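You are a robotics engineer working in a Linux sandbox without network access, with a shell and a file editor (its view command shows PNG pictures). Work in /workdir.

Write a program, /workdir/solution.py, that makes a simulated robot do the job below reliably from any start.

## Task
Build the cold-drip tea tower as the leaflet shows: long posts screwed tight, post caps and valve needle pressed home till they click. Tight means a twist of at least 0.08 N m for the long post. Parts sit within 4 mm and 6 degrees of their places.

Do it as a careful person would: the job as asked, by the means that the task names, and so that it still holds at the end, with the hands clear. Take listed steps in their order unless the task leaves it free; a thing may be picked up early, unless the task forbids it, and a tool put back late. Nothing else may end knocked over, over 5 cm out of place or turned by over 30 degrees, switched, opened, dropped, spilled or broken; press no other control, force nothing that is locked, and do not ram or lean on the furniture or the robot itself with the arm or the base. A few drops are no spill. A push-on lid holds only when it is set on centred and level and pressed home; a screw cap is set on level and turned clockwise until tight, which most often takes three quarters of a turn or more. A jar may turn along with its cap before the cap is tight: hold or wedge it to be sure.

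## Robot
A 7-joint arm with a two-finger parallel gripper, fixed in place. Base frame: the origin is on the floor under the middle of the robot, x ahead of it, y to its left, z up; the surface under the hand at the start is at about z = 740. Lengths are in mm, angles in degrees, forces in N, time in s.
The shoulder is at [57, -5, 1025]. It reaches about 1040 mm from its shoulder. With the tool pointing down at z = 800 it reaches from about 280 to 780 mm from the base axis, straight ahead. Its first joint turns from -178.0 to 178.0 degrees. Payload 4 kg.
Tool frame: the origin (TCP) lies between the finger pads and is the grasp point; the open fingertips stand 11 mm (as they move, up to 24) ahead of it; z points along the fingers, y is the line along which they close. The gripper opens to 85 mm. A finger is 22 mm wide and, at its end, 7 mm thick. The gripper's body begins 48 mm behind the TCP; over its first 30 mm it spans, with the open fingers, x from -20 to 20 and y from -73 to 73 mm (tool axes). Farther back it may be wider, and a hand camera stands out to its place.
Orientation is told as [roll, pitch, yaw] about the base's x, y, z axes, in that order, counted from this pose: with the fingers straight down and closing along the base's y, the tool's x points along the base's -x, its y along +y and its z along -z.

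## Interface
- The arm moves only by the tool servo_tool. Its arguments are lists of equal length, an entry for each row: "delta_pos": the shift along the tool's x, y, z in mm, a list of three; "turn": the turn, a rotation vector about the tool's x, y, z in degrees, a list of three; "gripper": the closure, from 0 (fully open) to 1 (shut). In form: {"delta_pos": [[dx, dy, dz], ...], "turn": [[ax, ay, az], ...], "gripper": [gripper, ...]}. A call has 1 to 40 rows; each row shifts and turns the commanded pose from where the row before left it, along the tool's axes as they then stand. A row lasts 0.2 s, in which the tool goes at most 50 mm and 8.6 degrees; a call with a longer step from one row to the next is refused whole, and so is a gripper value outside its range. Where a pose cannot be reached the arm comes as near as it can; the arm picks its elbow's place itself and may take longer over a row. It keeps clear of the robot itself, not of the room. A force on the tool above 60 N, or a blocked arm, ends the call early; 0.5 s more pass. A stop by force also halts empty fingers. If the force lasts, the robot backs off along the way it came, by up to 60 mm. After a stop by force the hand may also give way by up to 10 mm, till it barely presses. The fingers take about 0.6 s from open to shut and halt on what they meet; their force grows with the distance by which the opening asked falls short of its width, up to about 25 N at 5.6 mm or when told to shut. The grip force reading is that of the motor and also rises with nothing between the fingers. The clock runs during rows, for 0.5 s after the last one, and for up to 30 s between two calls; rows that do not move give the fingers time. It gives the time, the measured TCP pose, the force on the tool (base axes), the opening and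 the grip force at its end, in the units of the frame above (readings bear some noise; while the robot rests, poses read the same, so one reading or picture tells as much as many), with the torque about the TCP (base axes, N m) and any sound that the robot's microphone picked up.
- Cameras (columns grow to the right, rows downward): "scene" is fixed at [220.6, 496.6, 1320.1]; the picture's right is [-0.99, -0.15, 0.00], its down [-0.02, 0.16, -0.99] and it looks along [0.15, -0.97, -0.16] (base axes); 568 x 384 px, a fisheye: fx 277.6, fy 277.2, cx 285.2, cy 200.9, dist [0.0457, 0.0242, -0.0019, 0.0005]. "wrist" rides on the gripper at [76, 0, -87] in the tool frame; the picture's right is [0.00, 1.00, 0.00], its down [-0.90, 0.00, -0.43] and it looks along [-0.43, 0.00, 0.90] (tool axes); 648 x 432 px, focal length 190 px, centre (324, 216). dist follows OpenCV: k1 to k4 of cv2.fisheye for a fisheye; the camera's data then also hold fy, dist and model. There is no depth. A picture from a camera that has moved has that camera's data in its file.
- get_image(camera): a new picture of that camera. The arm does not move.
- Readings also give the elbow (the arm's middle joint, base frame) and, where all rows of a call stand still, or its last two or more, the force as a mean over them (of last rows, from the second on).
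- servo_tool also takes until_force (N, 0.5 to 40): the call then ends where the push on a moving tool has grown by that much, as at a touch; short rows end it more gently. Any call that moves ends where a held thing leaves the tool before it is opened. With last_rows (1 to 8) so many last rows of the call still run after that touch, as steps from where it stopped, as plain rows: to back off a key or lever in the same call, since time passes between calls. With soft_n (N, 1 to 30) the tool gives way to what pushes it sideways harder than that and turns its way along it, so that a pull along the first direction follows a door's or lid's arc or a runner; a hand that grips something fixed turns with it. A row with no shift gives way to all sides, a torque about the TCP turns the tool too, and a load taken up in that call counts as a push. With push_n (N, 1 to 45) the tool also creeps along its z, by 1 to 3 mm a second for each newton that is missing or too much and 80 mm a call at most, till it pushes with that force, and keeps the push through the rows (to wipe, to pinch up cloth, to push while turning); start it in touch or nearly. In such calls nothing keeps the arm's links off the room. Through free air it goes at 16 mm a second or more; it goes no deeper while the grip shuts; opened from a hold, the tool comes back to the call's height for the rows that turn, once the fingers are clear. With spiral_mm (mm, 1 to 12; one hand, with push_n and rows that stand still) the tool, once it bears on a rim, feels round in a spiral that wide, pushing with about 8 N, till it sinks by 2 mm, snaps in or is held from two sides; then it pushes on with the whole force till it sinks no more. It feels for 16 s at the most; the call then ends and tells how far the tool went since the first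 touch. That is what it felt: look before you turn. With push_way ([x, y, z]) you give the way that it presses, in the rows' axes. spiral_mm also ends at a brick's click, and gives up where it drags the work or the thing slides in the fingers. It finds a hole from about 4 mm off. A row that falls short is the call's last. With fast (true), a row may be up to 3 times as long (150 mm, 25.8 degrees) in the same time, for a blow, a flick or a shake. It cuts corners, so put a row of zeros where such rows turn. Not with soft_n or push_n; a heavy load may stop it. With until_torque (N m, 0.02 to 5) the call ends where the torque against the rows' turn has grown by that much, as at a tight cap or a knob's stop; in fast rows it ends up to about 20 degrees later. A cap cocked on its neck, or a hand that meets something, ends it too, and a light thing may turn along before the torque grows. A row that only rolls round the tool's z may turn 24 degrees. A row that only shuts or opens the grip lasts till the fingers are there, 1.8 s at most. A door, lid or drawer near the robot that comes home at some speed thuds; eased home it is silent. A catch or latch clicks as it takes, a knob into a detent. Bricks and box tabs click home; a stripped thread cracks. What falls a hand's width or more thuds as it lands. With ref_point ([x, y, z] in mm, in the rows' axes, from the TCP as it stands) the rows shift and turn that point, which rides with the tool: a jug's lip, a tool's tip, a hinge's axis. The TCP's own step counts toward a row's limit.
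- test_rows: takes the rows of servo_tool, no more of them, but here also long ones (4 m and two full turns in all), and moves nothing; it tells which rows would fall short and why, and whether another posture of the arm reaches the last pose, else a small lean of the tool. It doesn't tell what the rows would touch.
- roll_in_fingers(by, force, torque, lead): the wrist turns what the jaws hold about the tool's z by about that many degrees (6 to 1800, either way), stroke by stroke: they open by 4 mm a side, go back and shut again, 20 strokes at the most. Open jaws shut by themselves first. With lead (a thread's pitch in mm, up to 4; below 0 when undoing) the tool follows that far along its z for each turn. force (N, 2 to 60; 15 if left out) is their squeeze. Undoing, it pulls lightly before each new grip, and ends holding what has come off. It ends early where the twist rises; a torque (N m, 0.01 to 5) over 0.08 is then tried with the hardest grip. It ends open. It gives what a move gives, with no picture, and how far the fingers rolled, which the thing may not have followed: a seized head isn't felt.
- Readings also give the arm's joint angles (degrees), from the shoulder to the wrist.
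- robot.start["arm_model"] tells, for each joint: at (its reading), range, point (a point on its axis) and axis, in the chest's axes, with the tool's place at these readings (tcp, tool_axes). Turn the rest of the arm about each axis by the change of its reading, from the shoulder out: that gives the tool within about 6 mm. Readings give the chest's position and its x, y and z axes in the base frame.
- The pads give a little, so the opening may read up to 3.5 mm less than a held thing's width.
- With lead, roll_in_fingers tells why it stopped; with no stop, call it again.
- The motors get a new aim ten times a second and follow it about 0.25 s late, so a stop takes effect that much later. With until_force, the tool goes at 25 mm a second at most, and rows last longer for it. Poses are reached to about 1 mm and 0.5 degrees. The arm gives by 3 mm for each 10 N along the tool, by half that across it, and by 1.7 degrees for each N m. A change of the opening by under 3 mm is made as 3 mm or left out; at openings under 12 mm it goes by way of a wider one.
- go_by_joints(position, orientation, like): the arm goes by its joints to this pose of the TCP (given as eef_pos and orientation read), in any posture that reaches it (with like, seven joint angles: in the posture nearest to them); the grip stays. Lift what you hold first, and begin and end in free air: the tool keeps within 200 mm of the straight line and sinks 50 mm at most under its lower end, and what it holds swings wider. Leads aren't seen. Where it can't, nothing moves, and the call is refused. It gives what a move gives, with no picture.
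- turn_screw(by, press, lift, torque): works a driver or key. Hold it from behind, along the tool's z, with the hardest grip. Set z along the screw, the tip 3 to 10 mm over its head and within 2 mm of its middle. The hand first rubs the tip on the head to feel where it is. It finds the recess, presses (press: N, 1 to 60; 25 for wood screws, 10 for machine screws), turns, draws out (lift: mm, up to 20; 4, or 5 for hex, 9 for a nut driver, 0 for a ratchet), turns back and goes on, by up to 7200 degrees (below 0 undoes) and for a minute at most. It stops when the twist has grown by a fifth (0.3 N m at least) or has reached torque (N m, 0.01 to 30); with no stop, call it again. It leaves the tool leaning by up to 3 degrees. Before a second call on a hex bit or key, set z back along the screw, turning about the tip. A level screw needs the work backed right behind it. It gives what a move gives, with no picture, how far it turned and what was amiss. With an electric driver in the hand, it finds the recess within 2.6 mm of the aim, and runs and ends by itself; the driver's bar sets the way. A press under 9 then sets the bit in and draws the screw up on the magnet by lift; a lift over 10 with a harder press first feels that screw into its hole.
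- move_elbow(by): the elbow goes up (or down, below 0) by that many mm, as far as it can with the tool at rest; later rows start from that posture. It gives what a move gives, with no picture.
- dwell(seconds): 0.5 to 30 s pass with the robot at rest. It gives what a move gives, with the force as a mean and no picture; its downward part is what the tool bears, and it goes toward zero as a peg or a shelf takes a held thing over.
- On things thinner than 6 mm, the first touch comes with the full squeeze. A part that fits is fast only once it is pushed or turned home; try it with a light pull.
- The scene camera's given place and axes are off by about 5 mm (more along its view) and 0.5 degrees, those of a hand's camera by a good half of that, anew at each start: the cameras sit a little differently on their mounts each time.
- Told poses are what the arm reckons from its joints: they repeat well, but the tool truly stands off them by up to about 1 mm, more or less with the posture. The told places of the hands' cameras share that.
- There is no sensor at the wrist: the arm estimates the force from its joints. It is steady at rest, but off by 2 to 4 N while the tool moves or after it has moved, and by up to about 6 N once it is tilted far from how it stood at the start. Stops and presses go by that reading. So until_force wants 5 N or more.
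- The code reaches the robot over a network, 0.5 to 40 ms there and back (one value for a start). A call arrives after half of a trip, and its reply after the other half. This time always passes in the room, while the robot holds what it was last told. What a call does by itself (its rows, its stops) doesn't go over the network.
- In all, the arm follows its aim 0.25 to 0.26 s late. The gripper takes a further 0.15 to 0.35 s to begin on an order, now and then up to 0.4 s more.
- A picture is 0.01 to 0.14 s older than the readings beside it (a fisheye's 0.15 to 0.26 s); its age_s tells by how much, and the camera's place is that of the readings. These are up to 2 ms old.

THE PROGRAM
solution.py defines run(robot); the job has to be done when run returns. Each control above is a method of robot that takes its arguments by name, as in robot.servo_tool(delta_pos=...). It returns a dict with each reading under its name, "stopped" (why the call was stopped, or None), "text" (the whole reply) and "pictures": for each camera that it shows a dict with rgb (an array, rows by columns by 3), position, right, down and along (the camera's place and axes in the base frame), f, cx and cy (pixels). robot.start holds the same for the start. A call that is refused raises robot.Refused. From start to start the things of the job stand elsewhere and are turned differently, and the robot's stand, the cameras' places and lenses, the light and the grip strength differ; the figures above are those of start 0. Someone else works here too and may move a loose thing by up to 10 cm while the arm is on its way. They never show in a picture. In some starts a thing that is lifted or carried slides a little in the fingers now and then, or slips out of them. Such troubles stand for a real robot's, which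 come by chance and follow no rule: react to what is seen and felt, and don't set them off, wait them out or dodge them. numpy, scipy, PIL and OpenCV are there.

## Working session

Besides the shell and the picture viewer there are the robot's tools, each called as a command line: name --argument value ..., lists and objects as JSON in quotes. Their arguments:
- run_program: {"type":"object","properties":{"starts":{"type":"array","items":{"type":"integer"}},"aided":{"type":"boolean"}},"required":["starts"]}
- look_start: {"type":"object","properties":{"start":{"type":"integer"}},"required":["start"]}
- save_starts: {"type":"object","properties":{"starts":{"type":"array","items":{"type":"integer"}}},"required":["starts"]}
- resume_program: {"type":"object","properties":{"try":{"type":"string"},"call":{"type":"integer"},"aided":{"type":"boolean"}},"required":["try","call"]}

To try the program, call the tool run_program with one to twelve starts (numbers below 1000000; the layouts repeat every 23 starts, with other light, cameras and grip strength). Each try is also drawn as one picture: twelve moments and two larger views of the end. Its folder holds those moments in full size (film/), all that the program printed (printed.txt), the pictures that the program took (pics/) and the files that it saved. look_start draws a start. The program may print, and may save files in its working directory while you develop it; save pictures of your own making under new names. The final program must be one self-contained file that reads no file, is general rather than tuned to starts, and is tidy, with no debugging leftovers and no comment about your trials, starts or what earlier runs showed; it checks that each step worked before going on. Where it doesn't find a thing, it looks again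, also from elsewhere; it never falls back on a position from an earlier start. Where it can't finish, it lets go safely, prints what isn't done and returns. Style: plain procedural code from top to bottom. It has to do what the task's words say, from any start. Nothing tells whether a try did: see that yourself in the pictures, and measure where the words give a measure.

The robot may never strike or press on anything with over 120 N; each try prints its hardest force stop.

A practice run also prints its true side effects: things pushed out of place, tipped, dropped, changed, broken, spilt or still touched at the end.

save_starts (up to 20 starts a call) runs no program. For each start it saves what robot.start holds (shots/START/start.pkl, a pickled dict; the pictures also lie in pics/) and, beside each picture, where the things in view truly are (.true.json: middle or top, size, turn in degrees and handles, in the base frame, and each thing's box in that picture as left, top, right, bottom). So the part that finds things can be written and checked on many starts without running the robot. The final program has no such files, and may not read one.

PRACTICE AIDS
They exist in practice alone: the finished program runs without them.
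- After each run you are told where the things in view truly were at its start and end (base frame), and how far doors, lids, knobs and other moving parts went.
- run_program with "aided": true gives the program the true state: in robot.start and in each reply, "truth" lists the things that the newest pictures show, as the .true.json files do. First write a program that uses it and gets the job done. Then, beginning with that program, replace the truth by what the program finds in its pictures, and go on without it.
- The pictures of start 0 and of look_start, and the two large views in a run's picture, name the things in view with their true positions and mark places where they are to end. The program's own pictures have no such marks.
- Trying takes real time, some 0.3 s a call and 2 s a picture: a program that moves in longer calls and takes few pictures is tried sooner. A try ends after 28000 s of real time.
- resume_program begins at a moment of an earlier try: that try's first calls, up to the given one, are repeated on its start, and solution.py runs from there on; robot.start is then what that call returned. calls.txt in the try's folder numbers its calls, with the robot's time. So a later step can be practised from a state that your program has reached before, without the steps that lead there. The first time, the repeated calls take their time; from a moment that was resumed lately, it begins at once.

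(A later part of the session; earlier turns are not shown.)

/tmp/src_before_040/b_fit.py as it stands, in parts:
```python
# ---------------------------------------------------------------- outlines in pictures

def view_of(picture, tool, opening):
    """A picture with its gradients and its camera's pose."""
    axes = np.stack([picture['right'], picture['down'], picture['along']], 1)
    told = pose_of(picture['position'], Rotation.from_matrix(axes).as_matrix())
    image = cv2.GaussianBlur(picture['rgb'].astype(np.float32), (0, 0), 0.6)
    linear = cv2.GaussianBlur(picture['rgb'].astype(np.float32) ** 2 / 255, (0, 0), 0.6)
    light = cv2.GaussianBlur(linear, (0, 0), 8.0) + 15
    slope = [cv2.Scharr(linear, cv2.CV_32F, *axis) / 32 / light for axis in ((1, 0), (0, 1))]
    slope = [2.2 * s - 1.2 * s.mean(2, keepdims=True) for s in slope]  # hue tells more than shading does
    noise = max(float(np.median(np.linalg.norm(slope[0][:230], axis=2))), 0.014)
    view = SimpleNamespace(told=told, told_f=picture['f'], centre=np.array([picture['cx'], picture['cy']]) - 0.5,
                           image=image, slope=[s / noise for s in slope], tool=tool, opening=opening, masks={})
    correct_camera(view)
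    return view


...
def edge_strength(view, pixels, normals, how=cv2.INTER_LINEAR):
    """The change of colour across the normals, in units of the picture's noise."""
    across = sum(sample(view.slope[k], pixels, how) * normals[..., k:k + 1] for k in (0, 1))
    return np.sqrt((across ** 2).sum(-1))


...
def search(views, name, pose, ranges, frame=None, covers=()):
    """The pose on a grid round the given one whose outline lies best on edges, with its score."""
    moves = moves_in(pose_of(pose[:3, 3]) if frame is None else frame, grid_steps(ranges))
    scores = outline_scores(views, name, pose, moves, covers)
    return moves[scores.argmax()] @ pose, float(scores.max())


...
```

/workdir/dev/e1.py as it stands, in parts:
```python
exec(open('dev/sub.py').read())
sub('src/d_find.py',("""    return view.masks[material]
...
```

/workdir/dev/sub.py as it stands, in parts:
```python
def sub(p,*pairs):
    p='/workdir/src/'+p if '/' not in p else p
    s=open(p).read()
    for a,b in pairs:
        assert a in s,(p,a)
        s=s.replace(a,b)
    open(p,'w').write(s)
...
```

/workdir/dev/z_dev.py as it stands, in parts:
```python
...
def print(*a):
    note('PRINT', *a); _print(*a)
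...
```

```bash
cd /workdir; cat src/d_find.py src/d_more.py
```

```text
# ---------------------------------------------------------------- finding things

KIT = {'base': 1, 'ring': 2, 'long post': 3, 'short post': 3, 'needle': 1, 'carafe': 1, 'leaf glass': 1,
       'water glass': 1, 'funnel': 1, 'spreader': 1, 'lid': 1, 'filter': 1, 'ice grid': 1, 'cap': 3}
MATERIAL = {'base': 'wood', 'ring': 'wood', 'lid': 'wood', 'long post': 'brass', 'short post': 'brass',
            'needle': 'copper', 'carafe': 'glass', 'leaf glass': 'glass', 'water glass': 'glass',
            'funnel': 'grey', 'filter': 'grey', 'ice grid': 'grey', 'spreader': 'green', 'cap': 'black'}
# The tilts at which a part can rest on the table.
RESTS = {'ring': (0,), 'long post': (0, 90), 'short post': (0, 90), 'needle': (90,), 'cap': (0, 90, 125, 180),
         'carafe': (0, 90, 106.6, 180), 'leaf glass': (0, 83.7, 180), 'water glass': (0, 90, 180), 'funnel': (0, 180),
         'spreader': (0, 180), 'lid': (0, 180), 'filter': (0, 104), 'ice grid': (0, 106)}
CELL = 3.0


def hues(image):
    """Red and blue against green, and brightness, all as logarithms."""
    logs = np.log(cv2.GaussianBlur(image, (0, 0), 0.7) + 4)
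    return np.stack([logs[..., 0] - logs[..., 1], logs[..., 2] - logs[..., 1], logs.mean(-1)], -1)


def plane(xs, ys, z):
    return np.stack([*np.meshgrid(xs, ys, indexing='ij'), np.full((len(xs), len(ys)), z)], -1)


def table_hue(view):
    points = plane(np.arange(350, 850, 8), np.arange(-450, 450, 8), TABLE).reshape(-1, 3)
    found = sample(hues(view.image), project(view, points[in_sight(view, points)])[None])[0]
    alike = np.linalg.norm((found[::20, None] - found[None]) * [1, 1, 0.1], axis=2) < 0.03
    return np.median(found[alike[alike.sum(1).argmax()]], 0)


def material_in(view, material):
    """For each pixel, how much it looks like the material, from 0 to 255."""
    if material not in view.masks:
        red, blue, light = np.moveaxis(hues(view.image) - state.table_hue, 2, 0)

        def over(value, width=0.03):
            return np.clip(0.5 + value / width, 0, 1)

        darker = cv2.medianBlur(np.clip(160 + 80 * light, 0, 255).astype(np.uint8), 61) / 80 - 2 - light
        masks = dict(
            table=over(0.04 - np.hypot(red, 0.8 * blue), 0.015) * over(light + 0.8, 0.2),
            wood=over(red - 0.06) * over(blue + 1.1 * red + 0.06) * over(-0.1 - light, 0.2),
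            pale=over(red - 0.05) * over(-blue - 0.1) * over(blue + 0.6) * over(light + 0.7, 0.2) * over(-blue - red),
            brass=over(-blue - 0.55, 0.2) * over(red - 0.03) * over(-0.42 * blue - red + 0.05, 0.1),
            copper=over(red - 0.36, 0.1) * over(red + 0.5 * blue, 0.1),
            glass=over(-red - 0.035, 0.02) * over(red + 0.22) * over(blue + 0.01) * over(0.2 - blue) * over(light + 0.85, 0.2),
            grey=over(blue - 0.06) * over(0.01 - red) * over(light + 1.1, 0.2),
            green=over(-red - 0.22, 0.1) * over(0.05 - blue),
            black=over(-0.6 - light, 0.3) * over(darker - 0.35, 0.2) * over(0.1 - red) * over(blue + 0.08))
        mirrored = over(darker - 0.14, 0.1) * over(0.12 - red, 0.06) * over(red + 0.12) * over(light + 1.5, 0.2)
        masks['any wood'] = np.maximum(masks['wood'], masks['pale'])
        masks['steel'] = np.maximum(masks['grey'], mirrored)
        ruddy = (over(red - 0.18, 0.1) * over(red + 0.9 * blue - 0.01, 0.08) * over(-blue - 0.06, 0.06)).astype(np.float32)
        broad = cv2.dilate(cv2.erode(ruddy, np.ones((17, 17))), np.ones((23, 23)))
        masks['slim copper'] = np.maximum(ruddy - broad, 0) * over(light + 1.7, 0.2)
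        view.masks.update({key: np.round(255 * mask).astype(np.uint8) for key, mask in masks.items()})
    return view.masks[material]


def material_of(name, fallen):
    """On its side, metal mirrors the table: steel then only stands out as darker, and copper has the hue of wood."""
    return {'filter': 'steel', 'ice grid': 'steel', 'needle': 'slim copper'}.get(name, MATERIAL[name]) if fallen else MATERIAL[name]


def open_pixels(view):
    """The pixels that the gripper does not cover."""
    if 'open' not in view.masks:
        height, width = view.image.shape[:2]
        rays = (plane(np.arange(0, height, 4), np.arange(0, width, 4), 0)[..., 1::-1] + 1.5 - view.centre) / view.f
        far = carried(view.camera, 400 * np.dstack([rays, np.ones(rays.shape[:2])]))
        free = ~behind_gripper(view, far.reshape(-1, 3)).reshape(rays.shape[:2])
        free = cv2.erode(free.astype(np.uint8), np.ones((3, 3)), borderValue=1)
        view.masks['open'] = cv2.resize(free, (width, height), interpolation=cv2.INTER_NEAREST)
    return view.masks['open']


def shown(view, points):
    return sample(open_pixels(view), project(view, points)) * (in_camera(view, points)[..., 2] > 20)


def material_at(views, material, points, doubt=0.05):
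    """The share of the views that show the material at each point; near views count more."""
    total = weights = np.zeros(points.shape[:-1])
    for view in views:
        weight = shown(view, points) / (1 + (np.linalg.norm(points[..., :2] - view.camera[:2, 3], axis=-1) / 330) ** 4)
        total, weights = total + weight * sample(material_in(view, material), project(view, points)), weights + weight
    return total / 255 / (weights + doubt)


def bare_table(views, points):
    """Where the table shows on a grid of points; specks and prints of its colour do not count."""
    bare = cv2.morphologyEx((material_at(views, 'table', points) > 0.25).astype(np.uint8), cv2.MORPH_OPEN, np.ones((3, 3)))
    _, labels, sizes, _ = cv2.connectedComponentsWithStats(bare, connectivity=4)
    return (bare > 0) & (sizes[labels, cv2.CC_STAT_AREA] > 0.15 * bare.sum())


def table_edges(views):
    """The part of the table that the views show: nearest x, farthest x, rightmost y."""
    xs, ys = np.arange(100, 1250, 6.0), np.arange(-1000, 600, 6.0)
    bare = cv2.morphologyEx(bare_table(views, plane(xs, ys, TABLE)).astype(np.uint8), cv2.MORPH_OPEN, np.ones((5, 5)))
    rows, columns = xs[bare.sum(1) > 15], ys[bare.sum(0) > 15]
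    if not len(rows) or not len(columns):
        raise Trouble('the table is not in sight')
    return rows[0], rows[-1], columns[0]


def disc(radius):
    offsets = span(radius + CELL, CELL)
    return np.clip((radius - np.hypot(*np.meshgrid(offsets, offsets))) / CELL + 0.5, 0, 1).astype(np.float32)


def mean_over(image, kernel):
    return cv2.filter2D(image.astype(np.float32), -1, kernel / kernel.sum(), borderType=cv2.BORDER_CONSTANT)


def peaks(scores, xs, ys, apart, count, least):
    found, scores = [], scores.copy()
    while len(found) < count and scores.max() > least:
        row, column = np.unravel_index(scores.argmax(), scores.shape)
        found.append((xs[row], ys[column]))
        scores[np.hypot(xs[:, None] - xs[row], ys - ys[column]) < apart] = 0
    return found


def height_of(name):
    return max(piece.z1 for piece in SHAPES[name])


def radius_of(name):
    return max(piece.r0 for piece in SHAPES[name])


def middle_of(name, pose):
    return carried(pose, [0, 0, height_of(name) / 2])


def sections(name):
    """A few heights at which a standing part shows well, with its radius there."""
    heights = {'base': [15], 'ring': [9], 'filter': [2], 'ice grid': [2], 'cap': [9], 'long post': [50, 90, 125],
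               'short post': [35, 60], 'needle': [45, 75, 105]}.get(name, [22, 45, 65] if name in GLASSES else [12])
    return [(z, next(piece.r0 for piece in SHAPES[name] if piece.z0 <= z <= piece.z1)) for z in heights]


def resting(name, x, y, tilt, heading):
    """A part on the table with its middle over x, y and its top tilted toward the heading."""
    pose = standing(0, 0, 0, heading) @ pose_of(rotation=turn_by([0, tilt, 0]))
    lowest = carried(pose, shape_points(name, 2.0))[:, 2].min()
    return shifted(pose, [*(np.array([x, y]) - middle_of(name, pose)[:2]), TABLE - lowest])


def nearest_views(views, point, count):
    useful = [view for view in views if in_sight(view, point[None], border=12)[0]]
    return sorted(useful, key=lambda view: np.linalg.norm(view.camera[:3, 3] - point))[:count]


def body_points(name):
    """Points that show the part's material from any side."""
    points = []
    for z, radius in sections(name):
        angle = np.linspace(0, 2 * np.pi, 12, endpoint=False)
        points.append(np.c_[0.68 * radius * np.cos(angle), 0.68 * radius * np.sin(angle), z + 0 * angle])
    return np.concatenate(points)


def silhouette(view, name, pose):
    mask = np.zeros(view.image.shape[:2], np.uint8)
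    angle = np.linspace(0, 2 * np.pi, 24, endpoint=False)
    circle = np.c_[np.cos(angle), np.sin(angle)]
    for piece in SHAPES[name]:
        rims = carried(pose, np.r_[np.c_[piece.at + piece.r0 * circle, piece.z0 + 0 * angle],
                                   np.c_[piece.at + piece.r1 * circle, piece.z1 + 0 * angle]])
        if in_camera(view, rims)[:, 2].min() > 10:
            cv2.fillConvexPoly(mask, cv2.convexHull(np.round(16 * project(view, rims)).astype(np.int32)), 1, shift=4)
    return mask


def colour_match(views, name, pose, covers=()):
    """How much of the part's silhouette shows its material, how much of a band round it does, and how much of that is wood."""
    sums = np.zeros((3, 2))
    for view in views:
        free = open_pixels(view) > 0
        for cover in covers:
            if behind_shape(carried(pose, body_points(name)), view.camera[:3, 3], SHAPES[cover[0]], cover[1], 0).any():
                free &= silhouette(view, *cover) == 0
        body = silhouette(view, name, pose)
        core, near, far = (cv2.erode(body, np.ones((3, 3))), *(cv2.dilate(body, np.ones((k, k))) for k in (3, 9)))
        own = material_of(name, lean_of(pose) > 20)
        for row, (material, region) in enumerate(((own, core > 0), (own, far > near), ('any wood', far > near))):
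            values = material_in(view, material)[region & free]
            sums[row] += values.sum() / 255, len(values)
    return sums[:, 0] / (sums[:, 1] + 10)


def likeness(views, name, pose, share, covers=()):
    """How like the part the pictures look at the pose, from 0 to 1; share tells of its outline.

    Glass and bare steel show weaker outlines, and glass loses its hue in front of wood.
    """
    inside, outside, wood = colour_match(views, name, pose, covers)
    faint = material_of(name, lean_of(pose) > 20) in ('glass', 'steel')
    due = max(0.3, 0.9 - wood) if name in GLASSES else 0.6
    return min(1.0, share * (1.5 if faint else 1)) * min(1.0, inside / due) * (1 - 0.8 * outside)


def turned_to_marks(views, name, pose, covers=()):
    """Turns the base or a ring about its axis till its three studs or holes lie on those in the pictures."""
    tries = [pose @ standing(0, 0, 0, yaw) for yaw in range(-60, 60, 12)]
    return max((search(views, name + ' marks', pose, {5: span(6, 0.5)}, pose, covers) for pose in tries), key=lambda pair: pair[1])[0]


def settle(views, name, pose, reach, covers=()):
    """Fits a part that rests about at the pose. Gives the pose and how like the part it looks, from 0 to 1."""
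    frame = pose_of(middle_of(name, pose))
    pose, _ = search(views, name, pose, {0: span(reach, 1.5), 1: span(reach, 1.5)}, frame, covers)
    on_side = 10 < lean_of(pose) < 170
    pose, share = fit(views, name, pose, np.array([3, 3, 0, 0, 0, 3 if on_side else 0]), frame, covers, (2, 1.5, 1))
    if name in ('base', 'ring'):
        pose = turned_to_marks(views, name, pose, covers)
        pose, share = fit(views, name, pose, np.array([2, 2, 0, 0, 0, 2]), covers=covers, windows=(1.5, 1))
    return pose, likeness(views, name, pose, share, covers)


def candidates(views, name, xs, ys, free, layers):
    """Poses in which the part may stand or lie, with how like the part each looks."""
    def layer(z):
        if (MATERIAL[name], z) not in layers:
            layers[MATERIAL[name], z] = material_at(views, MATERIAL[name], plane(xs, ys, z))
        return layers[MATERIAL[name], z]

    foot = RACK_FLOOR if name in RACKED else TABLE
    scores = np.mean([1.6 * mean_over(layer(foot + z), disc(radius)) - mean_over(layer(foot + z), disc(1.25 * radius + 6))
                      for z, radius in sections(name)], 0)
    scores *= (scores >= cv2.dilate(scores, np.ones((3, 3)))) & free
    pale = material_at(views, 'pale', plane(xs, ys, RACK_TOP)) if name in RACKED + SPOUTED else None
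    count = {'brass': 10, 'grey': 6, 'glass': 6, 'black': 8}.get(MATERIAL[name], KIT[name] + 2)
    on_rack = mean_over(pale, disc(24)) > 0.25 if name in RACKED else 1
    poses = [standing(x, y, foot) for x, y in peaks(scores * on_rack, xs, ys, max(1.2 * radius_of(name), 15), count, 0.2)]
    if name in SPOUTED:
        poses += [standing(x, y, HOLDER_FLOOR) for x, y in peaks(scores * (mean_over(pale, disc(60)) > 0.12), xs, ys, 30, 4, 0.05)]
    found = [settle(nearest_views(views, middle_of(name, pose), 4), name, pose, 9) for pose in poses]
    if name in SPOUTED:
        for x, y in peaks(mean_over(layer(TABLE + 28), disc(30)) * free, xs, ys, 28, 7, 0.55):
            near = nearest_views(views, np.array([x, y, TABLE + 28]), 4)
            tries = [search(near, name, resting(name, x, y, RESTS[name][1], yaw), {0: span(15, 3), 1: span(15, 3)}) for yaw in range(0, 360, 12)]
            tries.sort(key=lambda pair: -pair[1] * colour_match(near, name, pair[0])[0] ** 2)
            for pose, _ in tries[:3]:
                pose, _ = search(near, name, pose, {0: span(3, 1.5), 1: span(3, 1.5), 5: span(8, 2)}, pose_of(middle_of(name, pose)))
                found.append(settle(near, name, pose, 0))
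    return [SimpleNamespace(name=name, pose=pose, likeness=alike, built=False) for pose, alike in found]


def overlap(one, other):
    return min(distance_to(a, carried(b.pose, np.r_[body_points(b.name), [[0, 0, height_of(b.name) / 2]]])).min()
               for a, b in ((one, other), (other, one))) < 1


def find_parts(views, wanted, area, known=(), least=0.47, hints=None):
    """The best-looking set of parts in the area (x from, x to, y from, y to); wanted gives the count for each name.

    With a list of hints, which are poses worth a try, the parts may also have fallen.
    """
    xs, ys = np.arange(*area[:2], CELL), np.arange(*area[2:], CELL)
    points = plane(xs, ys, TABLE + 30)
    backs = [thing for thing in state.fixtures if thing.name in ('wall', 'leaflet')]
    gap = np.min([np.minimum(distance_to(thing, points), distance_to(thing, points + [0, 0, 130]) + 30) for thing in backs], 0)
    layers, chosen = {}, []
    options = [option for name in wanted for option in candidates(views, name, xs, ys, gap > min(radius_of(name), 28), layers)]
    if hints is not None:
        options += [option for name in wanted for option in fallen_options(views, name, area, hints)]
    for option in sorted(options, key=lambda option: -option.likeness):
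        hinted = any(abs(option.pose - hint)[:3, 3].max() < 7 and option.pose[:3, 2] @ hint[:3, 2] > 0.98 for hint in hints or ())
        if (option.likeness > least and sum(part.name == option.name for part in chosen) < wanted[option.name]
                and not any(overlap(option, part) for part in [*chosen, *known] if not (hinted and part.built))
                and all(distance_to(thing, carried(option.pose, body_points(option.name))).min() > -12 for thing in backs)):
            chosen.append(option)
    return chosen


def find_leaflets(views, near, far, right):
    """The leaflets' stands, as slabs that lean back from where the bare table ends."""
    xs, ys = np.arange(near + 300, far, CELL), np.arange(right, 900, CELL)
    points = plane(xs, ys, TABLE + 4)
    taken = ~bare_table(views, points)
    for thing in state.things:
        taken &= distance_to(thing, points) > 12
    taken = cv2.morphologyEx(taken.astype(np.uint8), cv2.MORPH_OPEN, np.ones((33, 33)), borderValue=0)
    slabs = []
    for first in range(0, len(ys), 15):
        rows = np.flatnonzero(taken[:, first:first + 15].any(1))
        if len(rows):
            pose = pose_of([xs[rows[0]], ys[first] + 21, TABLE], turn_by([0, 30, 0])) @ pose_of([60, 0, 155])
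            slabs.append(box('leaflet', pose, [60, 23, 160]))
    return slabs


def find_other_things(views, area):
    """Whatever else covers the table, as boxes: the pale wooden rack and holder are low, the rest may be higher."""
    xs, ys = np.arange(area[0] + 20, area[1], CELL), np.arange(*area[2:], CELL)
    points = plane(xs, ys, TABLE + 10)
    pale = material_at(views, 'pale', points) > 0.4
    taken = ~bare_table(views, points) & (np.max([shown(view, points) for view in views], 0) > 0.5)
    for thing in state.things + state.fixtures[1:]:
        if thing.name not in RACKED:
            taken &= np.min([distance_to(thing, points + [0, 0, z]) for z in (0, 45, 200)], 0) > np.where(pale, 0, 14)
    taken = cv2.morphologyEx(taken.astype(np.uint8), cv2.MORPH_OPEN, disc(13).round().astype(np.uint8), borderValue=0)
    count, labels = cv2.connectedComponents(taken)
    boxes = []
    for label in range(1, count):
        middle, size, yaw = cv2.minAreaRect(points[labels == label][:, :2].astype(np.float32))
        if max(size) > 80:
            height = 30 if pale[labels == label].mean() > 0.5 else 80
            boxes.append(box('other', standing(*middle, TABLE + height / 2, yaw), [size[0] / 2, size[1] / 2, height / 2]))
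    return boxes


# ---------------------------------------------------------------- finding a part that has fallen

def flipped(name, pose):
    return pose @ pose_of(height_of(name) * UP, turn_by([180, 0, 0]))


def ends_match(views, name, pose):
    """How well the two ends of a rod's silhouette lie on edges; each may shift a little in each picture."""
    shifts, total = grid_steps({0: span(3, 0.25), 1: span(3, 0.25)})[:, None, :2], 0.0
    for view, end in itertools.product(views, carried(pose, np.outer([0, height_of(name)], UP))):
        if in_sight(view, end[None], border=20)[0]:
            hull = cv2.convexHull(project(view, carried(pose, shape_points(name, 0.5))).astype(np.float32))[:, 0]
            hull = np.r_[hull, hull[:1]]
            lengths = np.r_[0, np.cumsum(np.linalg.norm(np.diff(hull, axis=0), axis=1))]
            pixels = np.transpose([np.interp(np.arange(0, lengths[-1], 0.5), lengths, column) for column in hull.T])
            normals = unit(np.gradient(pixels, axis=0))[:, ::-1] * [1, -1]
            near = np.linalg.norm(pixels - project(view, end), axis=1) < 9 * view.f / in_camera(view, end)[2]
            total += np.sqrt(edge_strength(view, pixels[near] + shifts, normals[None, near], cv2.INTER_CUBIC)).mean(1).max()
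    return total


def solid_points(name, grown, count):
    """Points spread over the part's surface after it is grown or shrunk, relative to its middle."""
    solid = [segment(piece.z0, piece.z1, piece.r0, piece.r1, piece.bore * (name == 'ring')) for piece in SHAPES[name]]
    reach = np.array([radius_of(name), radius_of(name), height_of(name) / 2]) + 8
    points = np.random.default_rng(0).uniform(-reach, reach, (60000, 3))
    distance = distance_to_shape(solid, points + [0, 0, height_of(name) / 2])
    return points[np.argsort(abs(distance - grown))[:count]]


def without_parts(view, parts):
    """The view's colours alone, with the parts' pixels shut out."""
    free = open_pixels(view).copy()
    for part in parts:
        free[cv2.dilate(silhouette(view, part.name, part.pose), np.ones((4, 4))) > 0] = 0
    material_in(view, 'table')
    return SimpleNamespace(**{**vars(view), 'slope': None, 'masks': {**view.masks, 'open': free}})


def stray_material(views, name, area):
    """How much each cell of the space over the area shows the part's material where no known part accounts for it.

    Gives the place of the first cell and the cells' values.
    """
    tops = [bounds_of(part)[1][2] + 40 for part in state.things if part.built and area[3] - area[2] < 600]
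    heights = np.arange(TABLE - 6, max([TABLE + max(height_of(name) + 30, 90)] + tops), CELL)
    alike = [thing for thing in state.things if MATERIAL[thing.name] == MATERIAL[name].replace('copper', 'wood')
             or MATERIAL[name] == 'grey' and thing.name not in RACKED]
    unexplained = [without_parts(view, alike) for view in views]
    xs, ys = np.arange(*area[:2], CELL), np.arange(*area[2:], CELL)
    values = np.stack([material_at(unexplained, material_of(name, True), plane(xs, ys, z), 0.5) * (z > TABLE) for z in heights], -1)
    return np.array([xs[0], ys[0], heights[0]]), np.pad(values[1:-1, 1:-1, 1:-1], 1)


def climb(scores_of, pose, middle, reach, turn):
    """Improves a pose by ever smaller random moves about the part's middle. Gives it with its score."""
    random = np.random.default_rng(0)
    for shrink in 0.72 ** np.arange(7):
        steps = np.r_[np.zeros((1, 6)), random.normal(size=(120, 6)) * shrink * [reach, reach, reach, turn, turn, 0]]
        moves = moves_in(pose @ pose_of(middle), steps)
        scores = scores_of(pose, moves)
        pose = moves[scores.argmax()] @ pose
    return pose, float(scores.max())


def rough_poses(views, name, area, count):
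    """The poses, at any tilt, in which the part best fills the stray material."""
    corner, values = stray_material(views, name, area)
    middle = height_of(name) / 2 * UP
    inner, outer = solid_points(name, -2.0, 70) + middle, solid_points(name, 5.0, 70) + middle
    probes, weights = np.r_[inner, outer], np.r_[np.ones(70), np.full(70, -0.8)] / 70

    def filling(pose, moves):
        poses = moves @ pose
        cells = np.round((probes @ poses[:, :3, :3].transpose(0, 2, 1) + poses[:, None, :3, 3] - corner) / CELL).astype(int)
        return values[tuple(np.moveaxis(np.clip(cells, 0, np.array(values.shape) - 1), -1, 0))] @ weights

    spots = corner + CELL * np.argwhere(values > 0.5)
    for thing in state.fixtures[1:]:
        spots = spots[distance_to(thing, spots) > (0 if thing.name == 'leaflet' else -40)]
    if not len(spots):
        return []
    random = np.random.default_rng(0)
    poses = np.tile(np.eye(4), (40000, 1, 1))
    poses[:, :3, :3] = Rotation.from_quat(random.normal(size=(len(poses), 4))).as_matrix()
    poses[:, :3, 3] = random.choice(spots, len(poses)) - (poses[:, :3, :3] @ random.choice(inner, len(poses))[..., None])[..., 0]
    turn = np.degrees(5 / max(radius_of(name), height_of(name) / 2))
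    scores = np.concatenate([filling(np.eye(4), some) for some in np.split(poses, 20)])
    found = [climb(filling, pose, middle, 4, turn) for pose in distinct(name, poses[np.argsort(-scores)[:1500]], 30)]
    found.sort(key=lambda pair: -pair[1])
    best = distinct(name, [pose for pose, score in found if score > max(0.1, 0.5 * found[0][1])], count)
    turned = [flipped(name, pose) for pose in best]
    if name == 'ring':
        return [pose for pose in best + turned if lean_of(pose) < 90]
    slides = pose_of() + np.outer(span(30, 2), np.eye(16)[11]).reshape(-1, 4, 4)
    return best + [(pose @ slides)[filling(np.eye(4), pose @ slides).argmax()] if radius_of(name) < 10 else pose for pose in turned]


def distinct(name, poses, count):
    """The first poses that differ clearly from each other."""
    kept = []
    for pose in poses:
        if len(kept) < count and not any(abs(pose[:3, 2] @ other[:3, 2]) > 0.96 and np.linalg.norm(middle_of(name, pose) - middle_of(name, other)) < 12
                                         for other in kept):
            kept.append(pose)
    return kept


def heading_of(pose):
    return np.degrees(np.arctan2(pose[1, 2], pose[0, 2]))


def footing(name, pose):
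    """How likely it is, from 0 to 1, that a part stays at a pose that is no rest on the table."""
    points = carried(pose, shape_points(name, 4.0))
    over_table = points[:, 2].min() - TABLE
    props = [thing for thing in obstacles_but(state.fixtures[0]) if over_table < 8 or thing.name not in ('wall', 'leaflet')]
    gap = min(max(distance_to(thing, points).min(), -np.inf if thing.name in KIT else 0) for thing in props)
    unpropped = np.interp(over_table, [40, 90], [0.72, 0.2])
    return np.interp(gap, [-10, -4, 3, 10], [0.5, 0.93, 0.93, unpropped]) * np.interp(over_table, [-10, -2], [0.3, 1])


def fit_freely(views, name, pose):
    """Fits a part at any tilt; if it then rests on the table, it is set there exactly. Gives its pose and likeness."""
    frame, covers = pose @ pose_of(height_of(name) / 2 * UP), covers_near(middle_of(name, pose), 200)
    if name == 'ring':
        pose = turned_to_marks(views, name, fit(views, name, pose, [5, 5, 5, 10, 10, 0], frame, covers, (4, 4, 3, 2))[0], covers)
    pose, share = fit(views, name, pose, [3, 3, 3, 5, 5, 2 * (name == 'ring')], frame, covers, (3, 2, 1.5, 1, 1))
    options = [(pose, likeness(views, name, pose, share, covers) * footing(name, pose))]
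    x, y, z = middle_of(name, pose)
    for tilt in RESTS[name]:
        flat = resting(name, x, y, tilt, heading_of(pose))
        if abs(tilt - lean_of(pose)) < 15 and abs(middle_of(name, flat)[2] - z) < 8:
            options.append(settle(views, name, flat, 1.5, covers))
    pose, alike = max(options, key=lambda pair: pair[1])
    if name not in GLASSES:  # what showed this colour from the beginning is something else
        alike *= np.interp(colour_match(nearest_views(state.first_views, middle_of(name, pose), 4), name, pose)[0], [0.35, 0.65], [1, 0.4])
    if name in RACKED:  # the outline of a rod says little of where it ends
        ends = carried(pose, np.outer([6, height_of(name) - 10], UP))
        alike *= 0.5 + min(0.5, material_at(views, material_of(name, lean_of(pose) > 20), ends[None]).min())
    return pose, alike


def fallen_options(views, name, area, hints):
    """Poses in which a fallen part may rest, on the table or on other things, with how like the part each looks."""
    middle, size = height_of(name) / 2 * UP, max(radius_of(name), height_of(name) / 2)
    starts = [(pose, 1.0) for pose in hints]
    for pose in rough_poses(views, name, area, 6):
        near, covers = nearest_views(views, middle_of(name, pose), 4), covers_near(middle_of(name, pose), 200)
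        starts.append(climb(lambda at, moves: outline_scores(near, name, at, moves, covers), pose, middle, 2, np.degrees(3 / size)))
        for tilt in RESTS[name]:
            if abs(tilt - lean_of(pose)) < 35 or size < 15 or size == radius_of(name):
                flat = resting(name, *middle_of(name, pose)[:2], tilt, heading_of(pose))
                ranges = {0: span(7.5, 2.5), 1: span(7.5, 2.5), 2: [0, 8, 15, 24, 30],
                          5: np.degrees(span(5 * (0 < tilt < 180), 2.5) / size)}
                starts.append(search(near, name, flat, ranges, pose_of(middle_of(name, flat)), covers))
    fits = [fit_freely(nearest_views(views, middle_of(name, pose), 4), name, pose) for pose, _ in sorted(starts, key=lambda pair: -pair[1])[:20]]
    return [SimpleNamespace(name=name, pose=pose, likeness=alike, built=False) for pose, alike in fits]
```

```bash
cd /workdir; cat src/e_look.py src/f_plan.py
```

```text
# ---------------------------------------------------------------- looking round

def look_over(point, turn=0.0, tilt=0.0, low=False):
    """A picture with the tool at the point, or as near to it as the arm has room; None where it has none."""
    wish = arm_terms(pose_of(point, facing(point, turn, tilt)))
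    changes = np.array([(side, out, up, 0, 0, lean) for side in (0, 8, -8, 16) for out in (0, -50, 50, -100, 100, -180)
                        for up in (0, 50, 100, 160, 230) for lean in (0, -15, -30)])
    changes = changes[np.argsort(np.linalg.norm(changes * [9, 1, 0.7, 0, 0, 3], axis=1))]
    tools, points = tools_from(wish + changes), np.r_[riding_points(), hand_points(85, 14.0)]
    for tool in tools[arm_for(tools).spare > 0]:
        if room(tool[None], points, obstacles_but() + state.maybe_there)[0] >= 26 and (low or carried(tool, points)[:, 2].min() > safe_height() - 2):
            travel(tool, 85 if not state.held and state.opening < 80 else None)
            return look()
    return None


def taken(views):
    views = [view for view in views if view]
    if not views:
        raise Trouble('there is no room to look from')
    return views


def look_down(x, y, tilt=0.0, z=960.0):
    return look_over([x, y, z], -bearing([x, y]), tilt)


def sweep():
    """Pictures of the whole table, in three rows."""
    right = state.area[2] + 185
    rows = ((390, 0, np.linspace(right, 280, 4)), (490, 14, np.linspace(500, right + 40, 5)), (650, 22, np.linspace(right + 20, 260, 4)))
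    return taken(look_down(x, y, tilt) for x, tilt, ys in rows for y in ys)


def mark_edges(views):
    """Takes the table's far and right edges for walls, since the room's walls may stand right behind them."""
    near, far, right = table_edges(views)
    state.area = (near, far, right, 700)
    state.fixtures[1:] = [box('wall', pose_of([600, right - 505, 1000]), [2000, 500, 1000]),
                          box('wall', pose_of([far + 505, 0, 1000]), [500, 2000, 1000])]


def area_round(point, reach):
    near, far, right, left = state.area
    return max(near, point[0] - reach), min(far, point[0] + reach), max(right, point[1] - reach), min(left, point[1] + reach)


def look_round(point, out=45.0, over=120.0, low=False):
    """Pictures of a place from four sides; the hand may go down among the parts only if it is told to stay low."""
    height = max(point[2] + over, 0 if low else safe_height() + 18)
    turns = np.array([-135, -45, 45, 135]) * (1 if arm_terms(state.tool)[3] < 0 else -1)
    return taken(look_over([*(point + out * facing(point, turn)[:, 0])[:2], height], turn, low=low) for turn in turns)


def find_missing(views, area, hints=()):
    """Looks for the parts that have no known place; whatever might be one gets a closer look from all sides."""
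    guesses = find_parts(views, {name: count + 2 for name, count in missing().items()}, area, state.things, 0.13, hints)
    for guess in guesses:
        if guess.name in missing():
            middle = middle_of(guess.name, guess.pose)
            views = look_round(middle)
            record(guess, views)  # dev
            state.things += find_parts(views, missing(), area_round(middle, 110), state.things, 0.42, [guess.pose])


def find_everywhere():
    """Goes over the table, and once more from other places, till no part is missing."""
    near, far, right, _ = state.area
    if missing():
        find_missing(sweep(), state.area)
    for x in (near + 150, near + 400):
        for y in np.linspace(right + 150, 450, 4):
            if missing():
                find_missing(look_round(np.array([x, y, TABLE]), 70, 200), area_round([x, y], 230))
    if missing():
        raise Trouble('not found: ' + ', '.join(missing()))


def survey():
    """Finds the table's edges, the camera's true mount, all parts and whatever else is in the way."""
    views = taken([look_down(390, -200, 14), look_down(560, -200, 22)])
    state.table_hue = table_hue(views[0])
    mark_edges(views)
    views += sweep()
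    mark_edges(views)
    wooden = find_parts(views, {'base': 1, 'ring': 2}, state.area, least=0.15)
    if not wooden:
        raise Trouble('not found: base, ring')
    calibrate(views, [(part.name, part.pose) for part in wooden], 0.01)
    state.things = find_parts(views, {'base': 1, 'ring': 2}, state.area)
    state.fixtures += find_leaflets(views, *state.area[:3])
    state.things += find_parts(views, missing(), state.area, state.things)
    if 'base' in missing():
        find_everywhere()
    base = state.base = next(thing for thing in state.things if thing.name == 'base')
    close = look_round(base.pose[:3, 3], 0)
    note('mount', state.mount)
    (base.pose,), miss = calibrate(close + nearest_views(views, base.pose[:3, 3], 4), [('base', base.pose)], 3.0)
    note('mount', state.mount, miss, 'area', state.area, 'base', P6(base.pose))
    base.built = True
    for view in views:
        correct_camera(view)
    for thing in state.things:
        if not thing.built:
            thing.pose, _ = settle(nearest_views(views, middle_of(thing.name, thing.pose), 4), thing.name, thing.pose, 6)
    note('parts', [(thing.name, round(float(thing.likeness), 2)) for thing in state.things if thing.likeness < 0.6], missing())
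    if missing():
        find_missing(views, state.area)
        find_everywhere()
    state.fixtures += find_other_things(views, state.area)
    state.first_views = [without_parts(view, state.things) for view in views]


def covers_near(point, reach=260.0):
    """The parts round a point that one cannot see through."""
    covers = [(thing.name, thing.pose) for thing in state.things if thing is not state.held
              and thing.name not in GLASSES and np.linalg.norm((thing.pose[:3, 3] - point)[:2]) < reach]
    return covers + ([(state.held.name, state.tool @ state.in_hand)] if state.held else [])


def covers_of(thing):
    return [cover for cover in covers_near(thing.pose[:3, 3], 200) if cover[1] is not thing.pose]


def tell_ends_apart(needle):
    """A lying needle shows only from close by which end is its pointed tip."""
    views = look_round(middle_of('needle', needle.pose), -40, 45, low=True)
    pose, _ = fit(views, 'needle', needle.pose, [2, 2, 1, 1, 1, 1], pose_of(middle_of('needle', needle.pose)))
    note('  ends', AX(pose), ends_match(views, 'needle', pose) - ends_match(views, 'needle', flipped('needle', pose)))
    record(SimpleNamespace(name='needle', pose=pose, likeness=-1), views)  # dev
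    if ends_match(views, 'needle', flipped('needle', pose)) > ends_match(views, 'needle', pose):
        needle.pose = flipped('needle', needle.pose)


def find_again(name, seat):
    """Looks for the parts that are no longer where they were: first round that place, then everywhere.

    The part that is due may have dropped into its seat, so the hand keeps clear of that.
    """
    state.maybe_there = [SimpleNamespace(name=name, pose=seat)] * (name in missing())
    count = len(state.things)
    below = np.array([*state.last_seen[:2, 3], TABLE])
    find_missing(look_round(below, 70, 200), area_round(below, 260), [state.last_seen, seat])
    find_everywhere()
    state.maybe_there = []
    for part in state.things[count:]:
        if part.name == 'needle' and lean_of(part.pose) > 15:
            tell_ends_apart(part)
    note('found again', [(thing.name, middle_of(thing.name, thing.pose).round(), round(lean_of(thing.pose)), round(heading_of(thing.pose)), round(float(thing.likeness), 2)) for thing in state.things[count:]])


def shows(score, least):
    """Tells whether a look's score is good enough. A shadow or glare may keep it low, so less will do after setbacks."""
    return score > least * np.interp(state.setbacks, [1, 4], [1, 0.5])


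def gone_from(view, point):
    """The loose parts round a point that the picture should show and does not."""
    gone = []
    for thing in state.things:
        if not thing.built and thing is not state.held and np.linalg.norm((thing.pose[:3, 3] - point)[:2]) < 200:
            covers = covers_of(thing)
            if in_sight(view, carried(thing.pose, body_points(thing.name)), covers, 15).mean() > 0.8:
                alike = settle([view], thing.name, thing.pose, 3, covers)[1]
                if alike < 0.45: note('  faint', thing.name, alike)  # dev
                if not shows(alike, 0.25):
                    gone.append(thing)
    return gone


# ---------------------------------------------------------------- choosing a grip

# How high over its foot the fingertips take a part, and how wide it is there.
GRIPS = {'long post': (99.5, 16), 'short post': (36, 16), 'needle': (95, 8), 'cap': (3, 19), 'carafe': (64, 48),
         'leaf glass': (56.5, 59.4), 'water glass': (62, 59.4), 'funnel': (3, 54), 'spreader': (8.8, 57),
         'lid': (7.5, 60), 'filter': (59.5, 8), 'ice grid': (52, 15), 'ring': (2.5, 54)}
RING_WALL = 50.7
MOST_LEAN = 73.0
# The wrist's preferred turn changes with each setback in a step, so that a new attempt comes from another side.
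LIKED_TURNS = (0, 0, 70, -70, 35, -35, 105, -105)


def hold_of(name, tilt, lowest=None, bite=np.inf):
    """The part's pose in the tool's frame when the fingers take it at a tilt to its axis.

    The fingertips come down to the lowest height over its foot and go past its axis by no more than the bite.
    """
    slant = min(abs(tilt), 180 - abs(tilt))
    sine, cosine = np.sin(np.radians(slant)), np.cos(np.radians(slant))
    past = min(min(0.25 * slant, 7) * cosine + 5 * (slant >= 70), bite - 11 * cosine)
    tips = [np.sign(tilt) * past, 0, (GRIPS[name][0] if lowest is None else lowest) + 11 * sine]
    return np.linalg.inv(pose_of(tips, DOWN @ turn_by([0, tilt, 0])) @ pose_of(-finger_reach(GRIPS[name][1]) * UP))


@cache
def holds_of(name, fallen):
    """The ways to hold a part, each with its tilt and with a cost that tells how poor a grip it is.

    A ring is taken by its wall between two holes. A fallen part may be taken anywhere along its width.
    """
    if name == 'ring':
        return [(hold_of(name, tilt) @ standing(0, 0, 0, side) @ standing(0, RING_WALL, 0, aside), 0, 0.5 * abs(tilt) + 0.1 * abs(aside))
                for tilt in (0, 12, -12) for aside in (0, 30, -30) for side in (0, 180)]
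    if not fallen:
        return [(hold_of(name, side * tilt), tilt, 0) for tilt in (0, 10, 20, 32, 45, 56) for side in (1, -1)[:1 + (tilt > 0)]]
    width, reach = GRIPS[name][1], finger_reach(GRIPS[name][1])
    band = np.concatenate([np.arange(piece.z0, piece.z1, 0.5) for piece in SHAPES[name] if abs(piece.r0 + piece.r1 - width) < 0.8])
    holds = []
    for tilt in (0, 15, 30, 45, 56, 66, 78, 90, 104, 114, 124, 135, 150, 165, 180):
        top = height_of(name) - 2 - 22 * np.sin(np.radians(tilt))
        for lowest in (GRIPS[name][0], *np.arange(top, band[0] - 10, -max(6, len(band) / 10))):
            for bite, side in itertools.product({np.inf, width / 2 - 1.5 if width < 20 else np.inf}, (1, -1)):
                hold = hold_of(name, side * tilt, lowest, bite)
                x, _, z = carried(hold, np.outer(band, UP)).T
                touched = band[(abs(x) < 11) & (z < reach) & (z > reach - 38)]
                if len(touched) >= 9 and (tilt <= 90 or lowest != GRIPS[name][0]):
                    lever = abs(touched.mean() - shape_points(name)[:, 2].mean())
                    holds.append((hold, tilt, max(0, 10 - len(touched) / 2) + 0.08 * lever))
    return holds


def rough_holds(pose):
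    """A cap is about as high as wide, so it can be shifted in any grip round its middle."""
    middle = middle_of('cap', pose)
    tools = [pose_of(middle, facing(middle, turn, tilt)) @ pose_of([aside, 0, 7 - 0.15 * abs(tilt) - finger_reach(19)])
             for turn in range(-135, 136, 15) for tilt, aside in ((0, 0), (0, 4), (0, -4), (15, 0), (-15, 0), (30, 0), (-30, 0))]
    holds = [np.linalg.inv(tool) @ pose for tool in tools]
    return [(hold, 180 - lean_of(hold), 6) for hold in holds]


def best_stance(name, pose, hold, opening, rise, things, ample=20.0, margin=0.5):
    """The turn about the part's axis at which the hand has most room and reach, all the way up by the rise.

    Gives a merit, which is about 20 with ample room and minus infinity where no turn will do, and the turn.
    """
    spins = np.arange(0, 360, 120 if name == 'ring' else 5)
    tools = np.array([pose @ standing(0, 0, 0, spin) @ np.linalg.inv(hold) for spin in spins])
    turns = arm_for(tools).joints[:, 6]
    leans = np.array([180 - lean_of(tool) for tool in tools])
    merit = np.where((abs(turns) <= 150 - 0.2 * leans) & (leans < MOST_LEAN) & (abs(tools[:, 2, 1]) < 0.3), 20.0, -np.inf)
    points, closed = hand_points(opening), hand_points(GRIPS[name][1])
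    itself = SimpleNamespace(name=name, pose=pose)
    bearers = [thing for thing in things if distance_to(thing, carried(pose, shape_points(name))).min() < 1.5]
    others = [thing for thing in things if not any(thing is bearer for bearer in bearers)]
    for lift in np.linspace(0, rise, 5):
        left = np.flatnonzero(merit > -np.inf)
        if not len(left):
            return -np.inf, 0
        lifted = pose_of([0, 0, lift]) @ tools[left]
        spare, free = arm_for(lifted).spare, room(lifted, points, others, ample)
        fits = (spare > 0) & (free > margin + 2) & (room(lifted, points, bearers + [itself], 1.0) > margin)
        if lift == 0:
            fits &= room(lifted, closed, bearers, 1.0) > margin
        merit[left] = np.where(fits, np.minimum(merit[left], np.minimum(20 * free / ample, 11 + 0.4 * spare)), -np.inf)
    merit -= 0.025 * abs(turns - LIKED_TURNS[state.setbacks]) + 60 * abs(tools[:, 2, 1])
    return merit.max(), spins[merit.argmax()]


def top_of(name, pose):
    return carried(pose, shape_points(name))[:, 2].max()


def rise_over(name, pose, hold):
    """How far the hand must go up from its grip for the fingertips to stand well over the part and its neighbours."""
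    tips = carried(pose, np.linalg.inv(hold)[:3, 3])[2] - 26
    return max(top_of(name, pose) + 15, safe_height()) - tips


def plan_take(name, pose, hold, things):
    best = SimpleNamespace(merit=-np.inf)
    for play, cost, enough in ((18, 0, 99), (9, 4, 12), (4.5, 9, -99)):
        if best.merit < enough:
            opening, rise = min(85, GRIPS[name][1] + play), rise_over(name, pose, hold)
            merit, spin = best_stance(name, pose, hold, opening, rise, things)
            if merit - cost > best.merit:
                best = SimpleNamespace(merit=merit - cost, hold=hold, spin=spin, opening=opening, rise=rise)
    return best


def plan_leave(name, pose, hold, over, things, margin=0.5):
    return best_stance(name, pose, hold, GRIPS[name][1] + 8, max(over, rise_over(name, pose, hold)), things, 8.0, margin)


def plan_carry(name, pose, seat, over, things, takes=None):
    """The best grip that suits both the part's place and its seat, or None; takes keeps what is known of the place."""
    best, takes = SimpleNamespace(merit=-np.inf), {} if takes is None else takes
    holds = holds_of(name, lean_of(pose) > 15) + (rough_holds(pose) if name == 'cap' and abs(lean_of(seat) - lean_of(pose)) < 12 < lean_of(pose) else [])
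    leans = [max(abs(tilt - lean_of(pose)), abs(tilt - lean_of(seat))) for _, tilt, _ in holds]
    for cost, k in sorted((0.45 * lean + holds[k][2], k) for k, lean in enumerate(leans) if lean < MOST_LEAN):
        if best.merit > 16 - cost:
            break
        if k not in takes:
            takes[k] = plan_take(name, pose, holds[k][0], things)
        if takes[k].merit - cost > best.merit:
            free = min(takes[k].merit, plan_leave(name, seat, holds[k][0], over, things)[0])
            if free - cost > best.merit:
                best = SimpleNamespace(**{**vars(takes[k]), 'room': free, 'merit': free - cost})
    return best if best.merit > -np.inf else None
```

```bash
cd /workdir; cat > dev/M.py <<'E'
# margins digest: python dev/M.py prefix
import sys,glob,re,collections
import numpy as np
R=collections.defaultdict(list)
for pre in sys.argv[1:]:
  for d in sorted(glob.glob(f'/workdir/runs/{pre}*')):
    step='survey';run=d.split('/')[-1]
    for l in open(d+'/log.txt'):
        m=re.match(r'\[(\d+)\] +(\S+) ?(.*)',l)
        if not m: continue
        c,k,rest=m.groups()
        nums=lambda s:[float(x) for x in re.findall(r'-?\d+\.?\d*(?:e-?\d+)?',s)]
        if k=='STEP': step=rest.strip();continue
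        tag=f'{run}:{c}:{step}'
        n=nums(rest)
        if k=='hover': R['hover'].append((n[3],tag))
        elif k=='close': R['close'].append((n[3],tag))
        elif k=='held': R['held'].append((max(n[6],n[13]),tag))
        elif k=='tower' and len(n)==7: R['tower'].append((n[6],tag))
        elif k=='bearer': R['bearer'].append((max(n[2],n[5]),tag))
        elif k=='seated': R['seated'].append((n[2],tag));R['-offseat'].append((-np.hypot(n[3],n[4]),tag))
        elif k=='short': R['-short'].append((-n[0]+ (3 if 'long' in step else 5 if 'cap' in step or 'needle' in step else 0),tag))
        elif k=='way': R['merit'].append((float(re.search(r'merit (\S+)',rest).group(1)),tag))
        elif k=='faint': R['faint'].append((n[-1],tag+' '+rest))
        elif k=='PRINT' and 'END' not in rest: R['print'].append((0,tag+' '+rest))
for k,v in R.items():
    v.sort(key=lambda p:p[0]);print(k,len(v),'median %.2f'%np.median([a for a,_ in v]))
    for a,t in v[:6 if k!='print' else 60]: print('    %.2f'%a,t)
E
python dev/M.py 049
```

```text
merit 234 median 19.27
    -21.27 049_start96:196:6 leaf glass
    -19.92 049_start123:201:6 leaf glass
    -17.91 049_start120:429:15 cap
    -13.06 049_start116:486:16 water glass
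    -3.40 049_start104:228:8 spreader
    -2.50 049_start120:466:16 water glass
hover 238 median 0.87
    0.45 049_start117:203:7 filter
    0.60 049_start123:207:6 leaf glass
    0.61 049_start99:450:16 water glass
    0.63 049_start114:427:16 water glass
    0.63 049_start99:135:4 funnel
    0.66 049_start111:91:2 long post
close 238 median 0.85
    0.11 049_start116:173:4 funnel
    0.15 049_start118:243:8 spreader
    0.38 049_start123:214:6 leaf glass
    0.44 049_start116:47:0 long post
    0.45 049_start123:427:14 cap
    0.47 049_start96:209:6 leaf glass
held 321 median 0.79
    0.30 049_start123:433:14 cap
    0.33 049_start99:371:13 cap
    0.41 049_start115:122:3 carafe
    0.41 049_start116:415:13 cap
    0.42 049_start123:226:6 leaf glass
    0.43 049_start120:126:3 carafe
tower 512 median 0.82
    0.58 049_start123:520:17 needle
    0.59 049_start96:376:12 ring
    0.61 049_start114:458:17 needle
    0.62 049_start114:472:17 needle
    0.62 049_start116:567:17 needle
    0.62 049_start96:246:7 filter
-short 230 median -0.02
    -10.96 049_start99:271:9 short post
    -7.67 049_start96:394:13 cap
    -5.18 049_start112:517:15 cap
    -4.74 049_start116:550:17 needle
    -1.84 049_start123:233:6 leaf glass
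    -1.79 049_start120:318:11 short post
seated 226 median 0.81
    0.43 049_start123:238:6 leaf glass
    0.46 049_start111:412:14 cap
    0.47 049_start96:231:6 leaf glass
    0.51 049_start117:451:16 water glass
    0.54 049_start117:134:3 carafe
    0.54 049_start99:132:3 carafe
-offseat 226 median -0.69
    -2.98 049_start120:253:8 spreader
    -2.96 049_start123:169:4 funnel
    -2.82 049_start117:154:4 funnel
    -2.42 049_start123:520:17 needle
    -2.05 049_start114:251:8 spreader
    -1.68 049_start96:281:8 spreader
bearer 138 median 0.70
    0.39 049_start118:157:4 funnel
    0.40 049_start114:155:4 funnel
    0.40 049_start117:145:4 funnel
    0.40 049_start120:158:4 funnel
    0.40 049_start123:169:4 funnel
    0.42 049_start96:167:4 funnel
print 7 median 0.00
    0.00 049_start112:293:10 short post Trouble: the short post slipped out of the fingers
    0.00 049_start112:322:10 short post Trouble: the short post slipped out of the fingers
    0.00 049_start112:457:14 cap Trouble: the cap slipped out of the fingers
    0.00 049_start112:624:19 lid Trouble: the lid slipped out of the fingers
    0.00 049_start116:177:4 funnel Trouble: the funnel is not where it was
    0.00 049_start118:245:8 spreader Trouble: the spreader is not where it was
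    0.00 049_start120:356:13 cap Trouble: the cap slipped out of the fingers
```

```bash
cd /workdir; cp -r src src_bak_049; cat > dev/q.py <<'E'
exec(open('dev/sub.py').read())
sub('b_fit.py',
("""    image = cv2.GaussianBlur(picture['rgb'].astype(np.float32), (0, 0), 0.6)
""",""),
("""    view = SimpleNamespace(told=told, told_f=picture['f'], centre=np.array([picture['cx'], picture['cy']]) - 0.5,
                           image=image, slope=[s / noise for s in slope], tool=tool, opening=opening, masks={})
""","""    slope = [np.clip(s * SLOPE_STEPS / noise, -25000, 25000).round().astype(np.int16) for s in slope]
    view = SimpleNamespace(told=told, told_f=picture['f'], centre=np.array([picture['cx'], picture['cy']]) - 0.5,
                           image=picture['rgb'], slope=slope, tool=tool, opening=opening, masks={})
"""),
("""    return np.sqrt((across ** 2).sum(-1))""","""    return np.sqrt((across ** 2).sum(-1)) / SLOPE_STEPS"""),
("""# ---------------------------------------------------------------- outlines in pictures

""","""# ---------------------------------------------------------------- outlines in pictures

SLOPE_STEPS = 64  # gradients are kept as small whole numbers, with so many steps to the picture's noise


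"""))
sub('d_find.py',("np.log(cv2.GaussianBlur(image, (0, 0), 0.7) + 4)","np.log(cv2.GaussianBlur(image.astype(np.float32), (0, 0), 0.92) + 4)"))
E
cat dev/sub.py; python dev/q.py; grep -n "image" src/*.py | grep -v get_image
```

```text
def sub(p,*pairs):
    p='/workdir/src/'+p if '/' not in p else p
    s=open(p).read()
    for a,b in pairs:
        assert a in s,(p,a)
        s=s.replace(a,b)
    open(p,'w').write(s)
def cut(p,a,b,new):
    p='/workdir/src/'+p if '/' not in p else p;s=open(p).read();i=s.index(a);j=s.index(b,i+1) if b else len(s)
    open(p,'w').write(s[:i]+new+s[j:])
src/b_fit.py:17:                           image=picture['rgb'], slope=slope, tool=tool, opening=opening, masks={})
src/b_fit.py:36:def sample(image, pixels, how=cv2.INTER_LINEAR):
src/b_fit.py:38:    return cv2.remap(image, grid, None, how).reshape(pixels.shape[:-1] + image.shape[2:])
src/b_fit.py:84:    size = np.array(view.image.shape[1::-1])
src/d_find.py:17:def hues(image):
src/d_find.py:19:    logs = np.log(cv2.GaussianBlur(image.astype(np.float32), (0, 0), 0.92) + 4)
src/d_find.py:29:    found = sample(hues(view.image), project(view, points[in_sight(view, points)])[None])[0]
src/d_find.py:37:        red, blue, light = np.moveaxis(hues(view.image) - state.table_hue, 2, 0)
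src/d_find.py:71:        height, width = view.image.shape[:2]
src/d_find.py:115:def mean_over(image, kernel):
src/d_find.py:116:    return cv2.filter2D(image.astype(np.float32), -1, kernel / kernel.sum(), borderType=cv2.BORDER_CONSTANT)
src/d_find.py:169:    mask = np.zeros(view.image.shape[:2], np.uint8)
```

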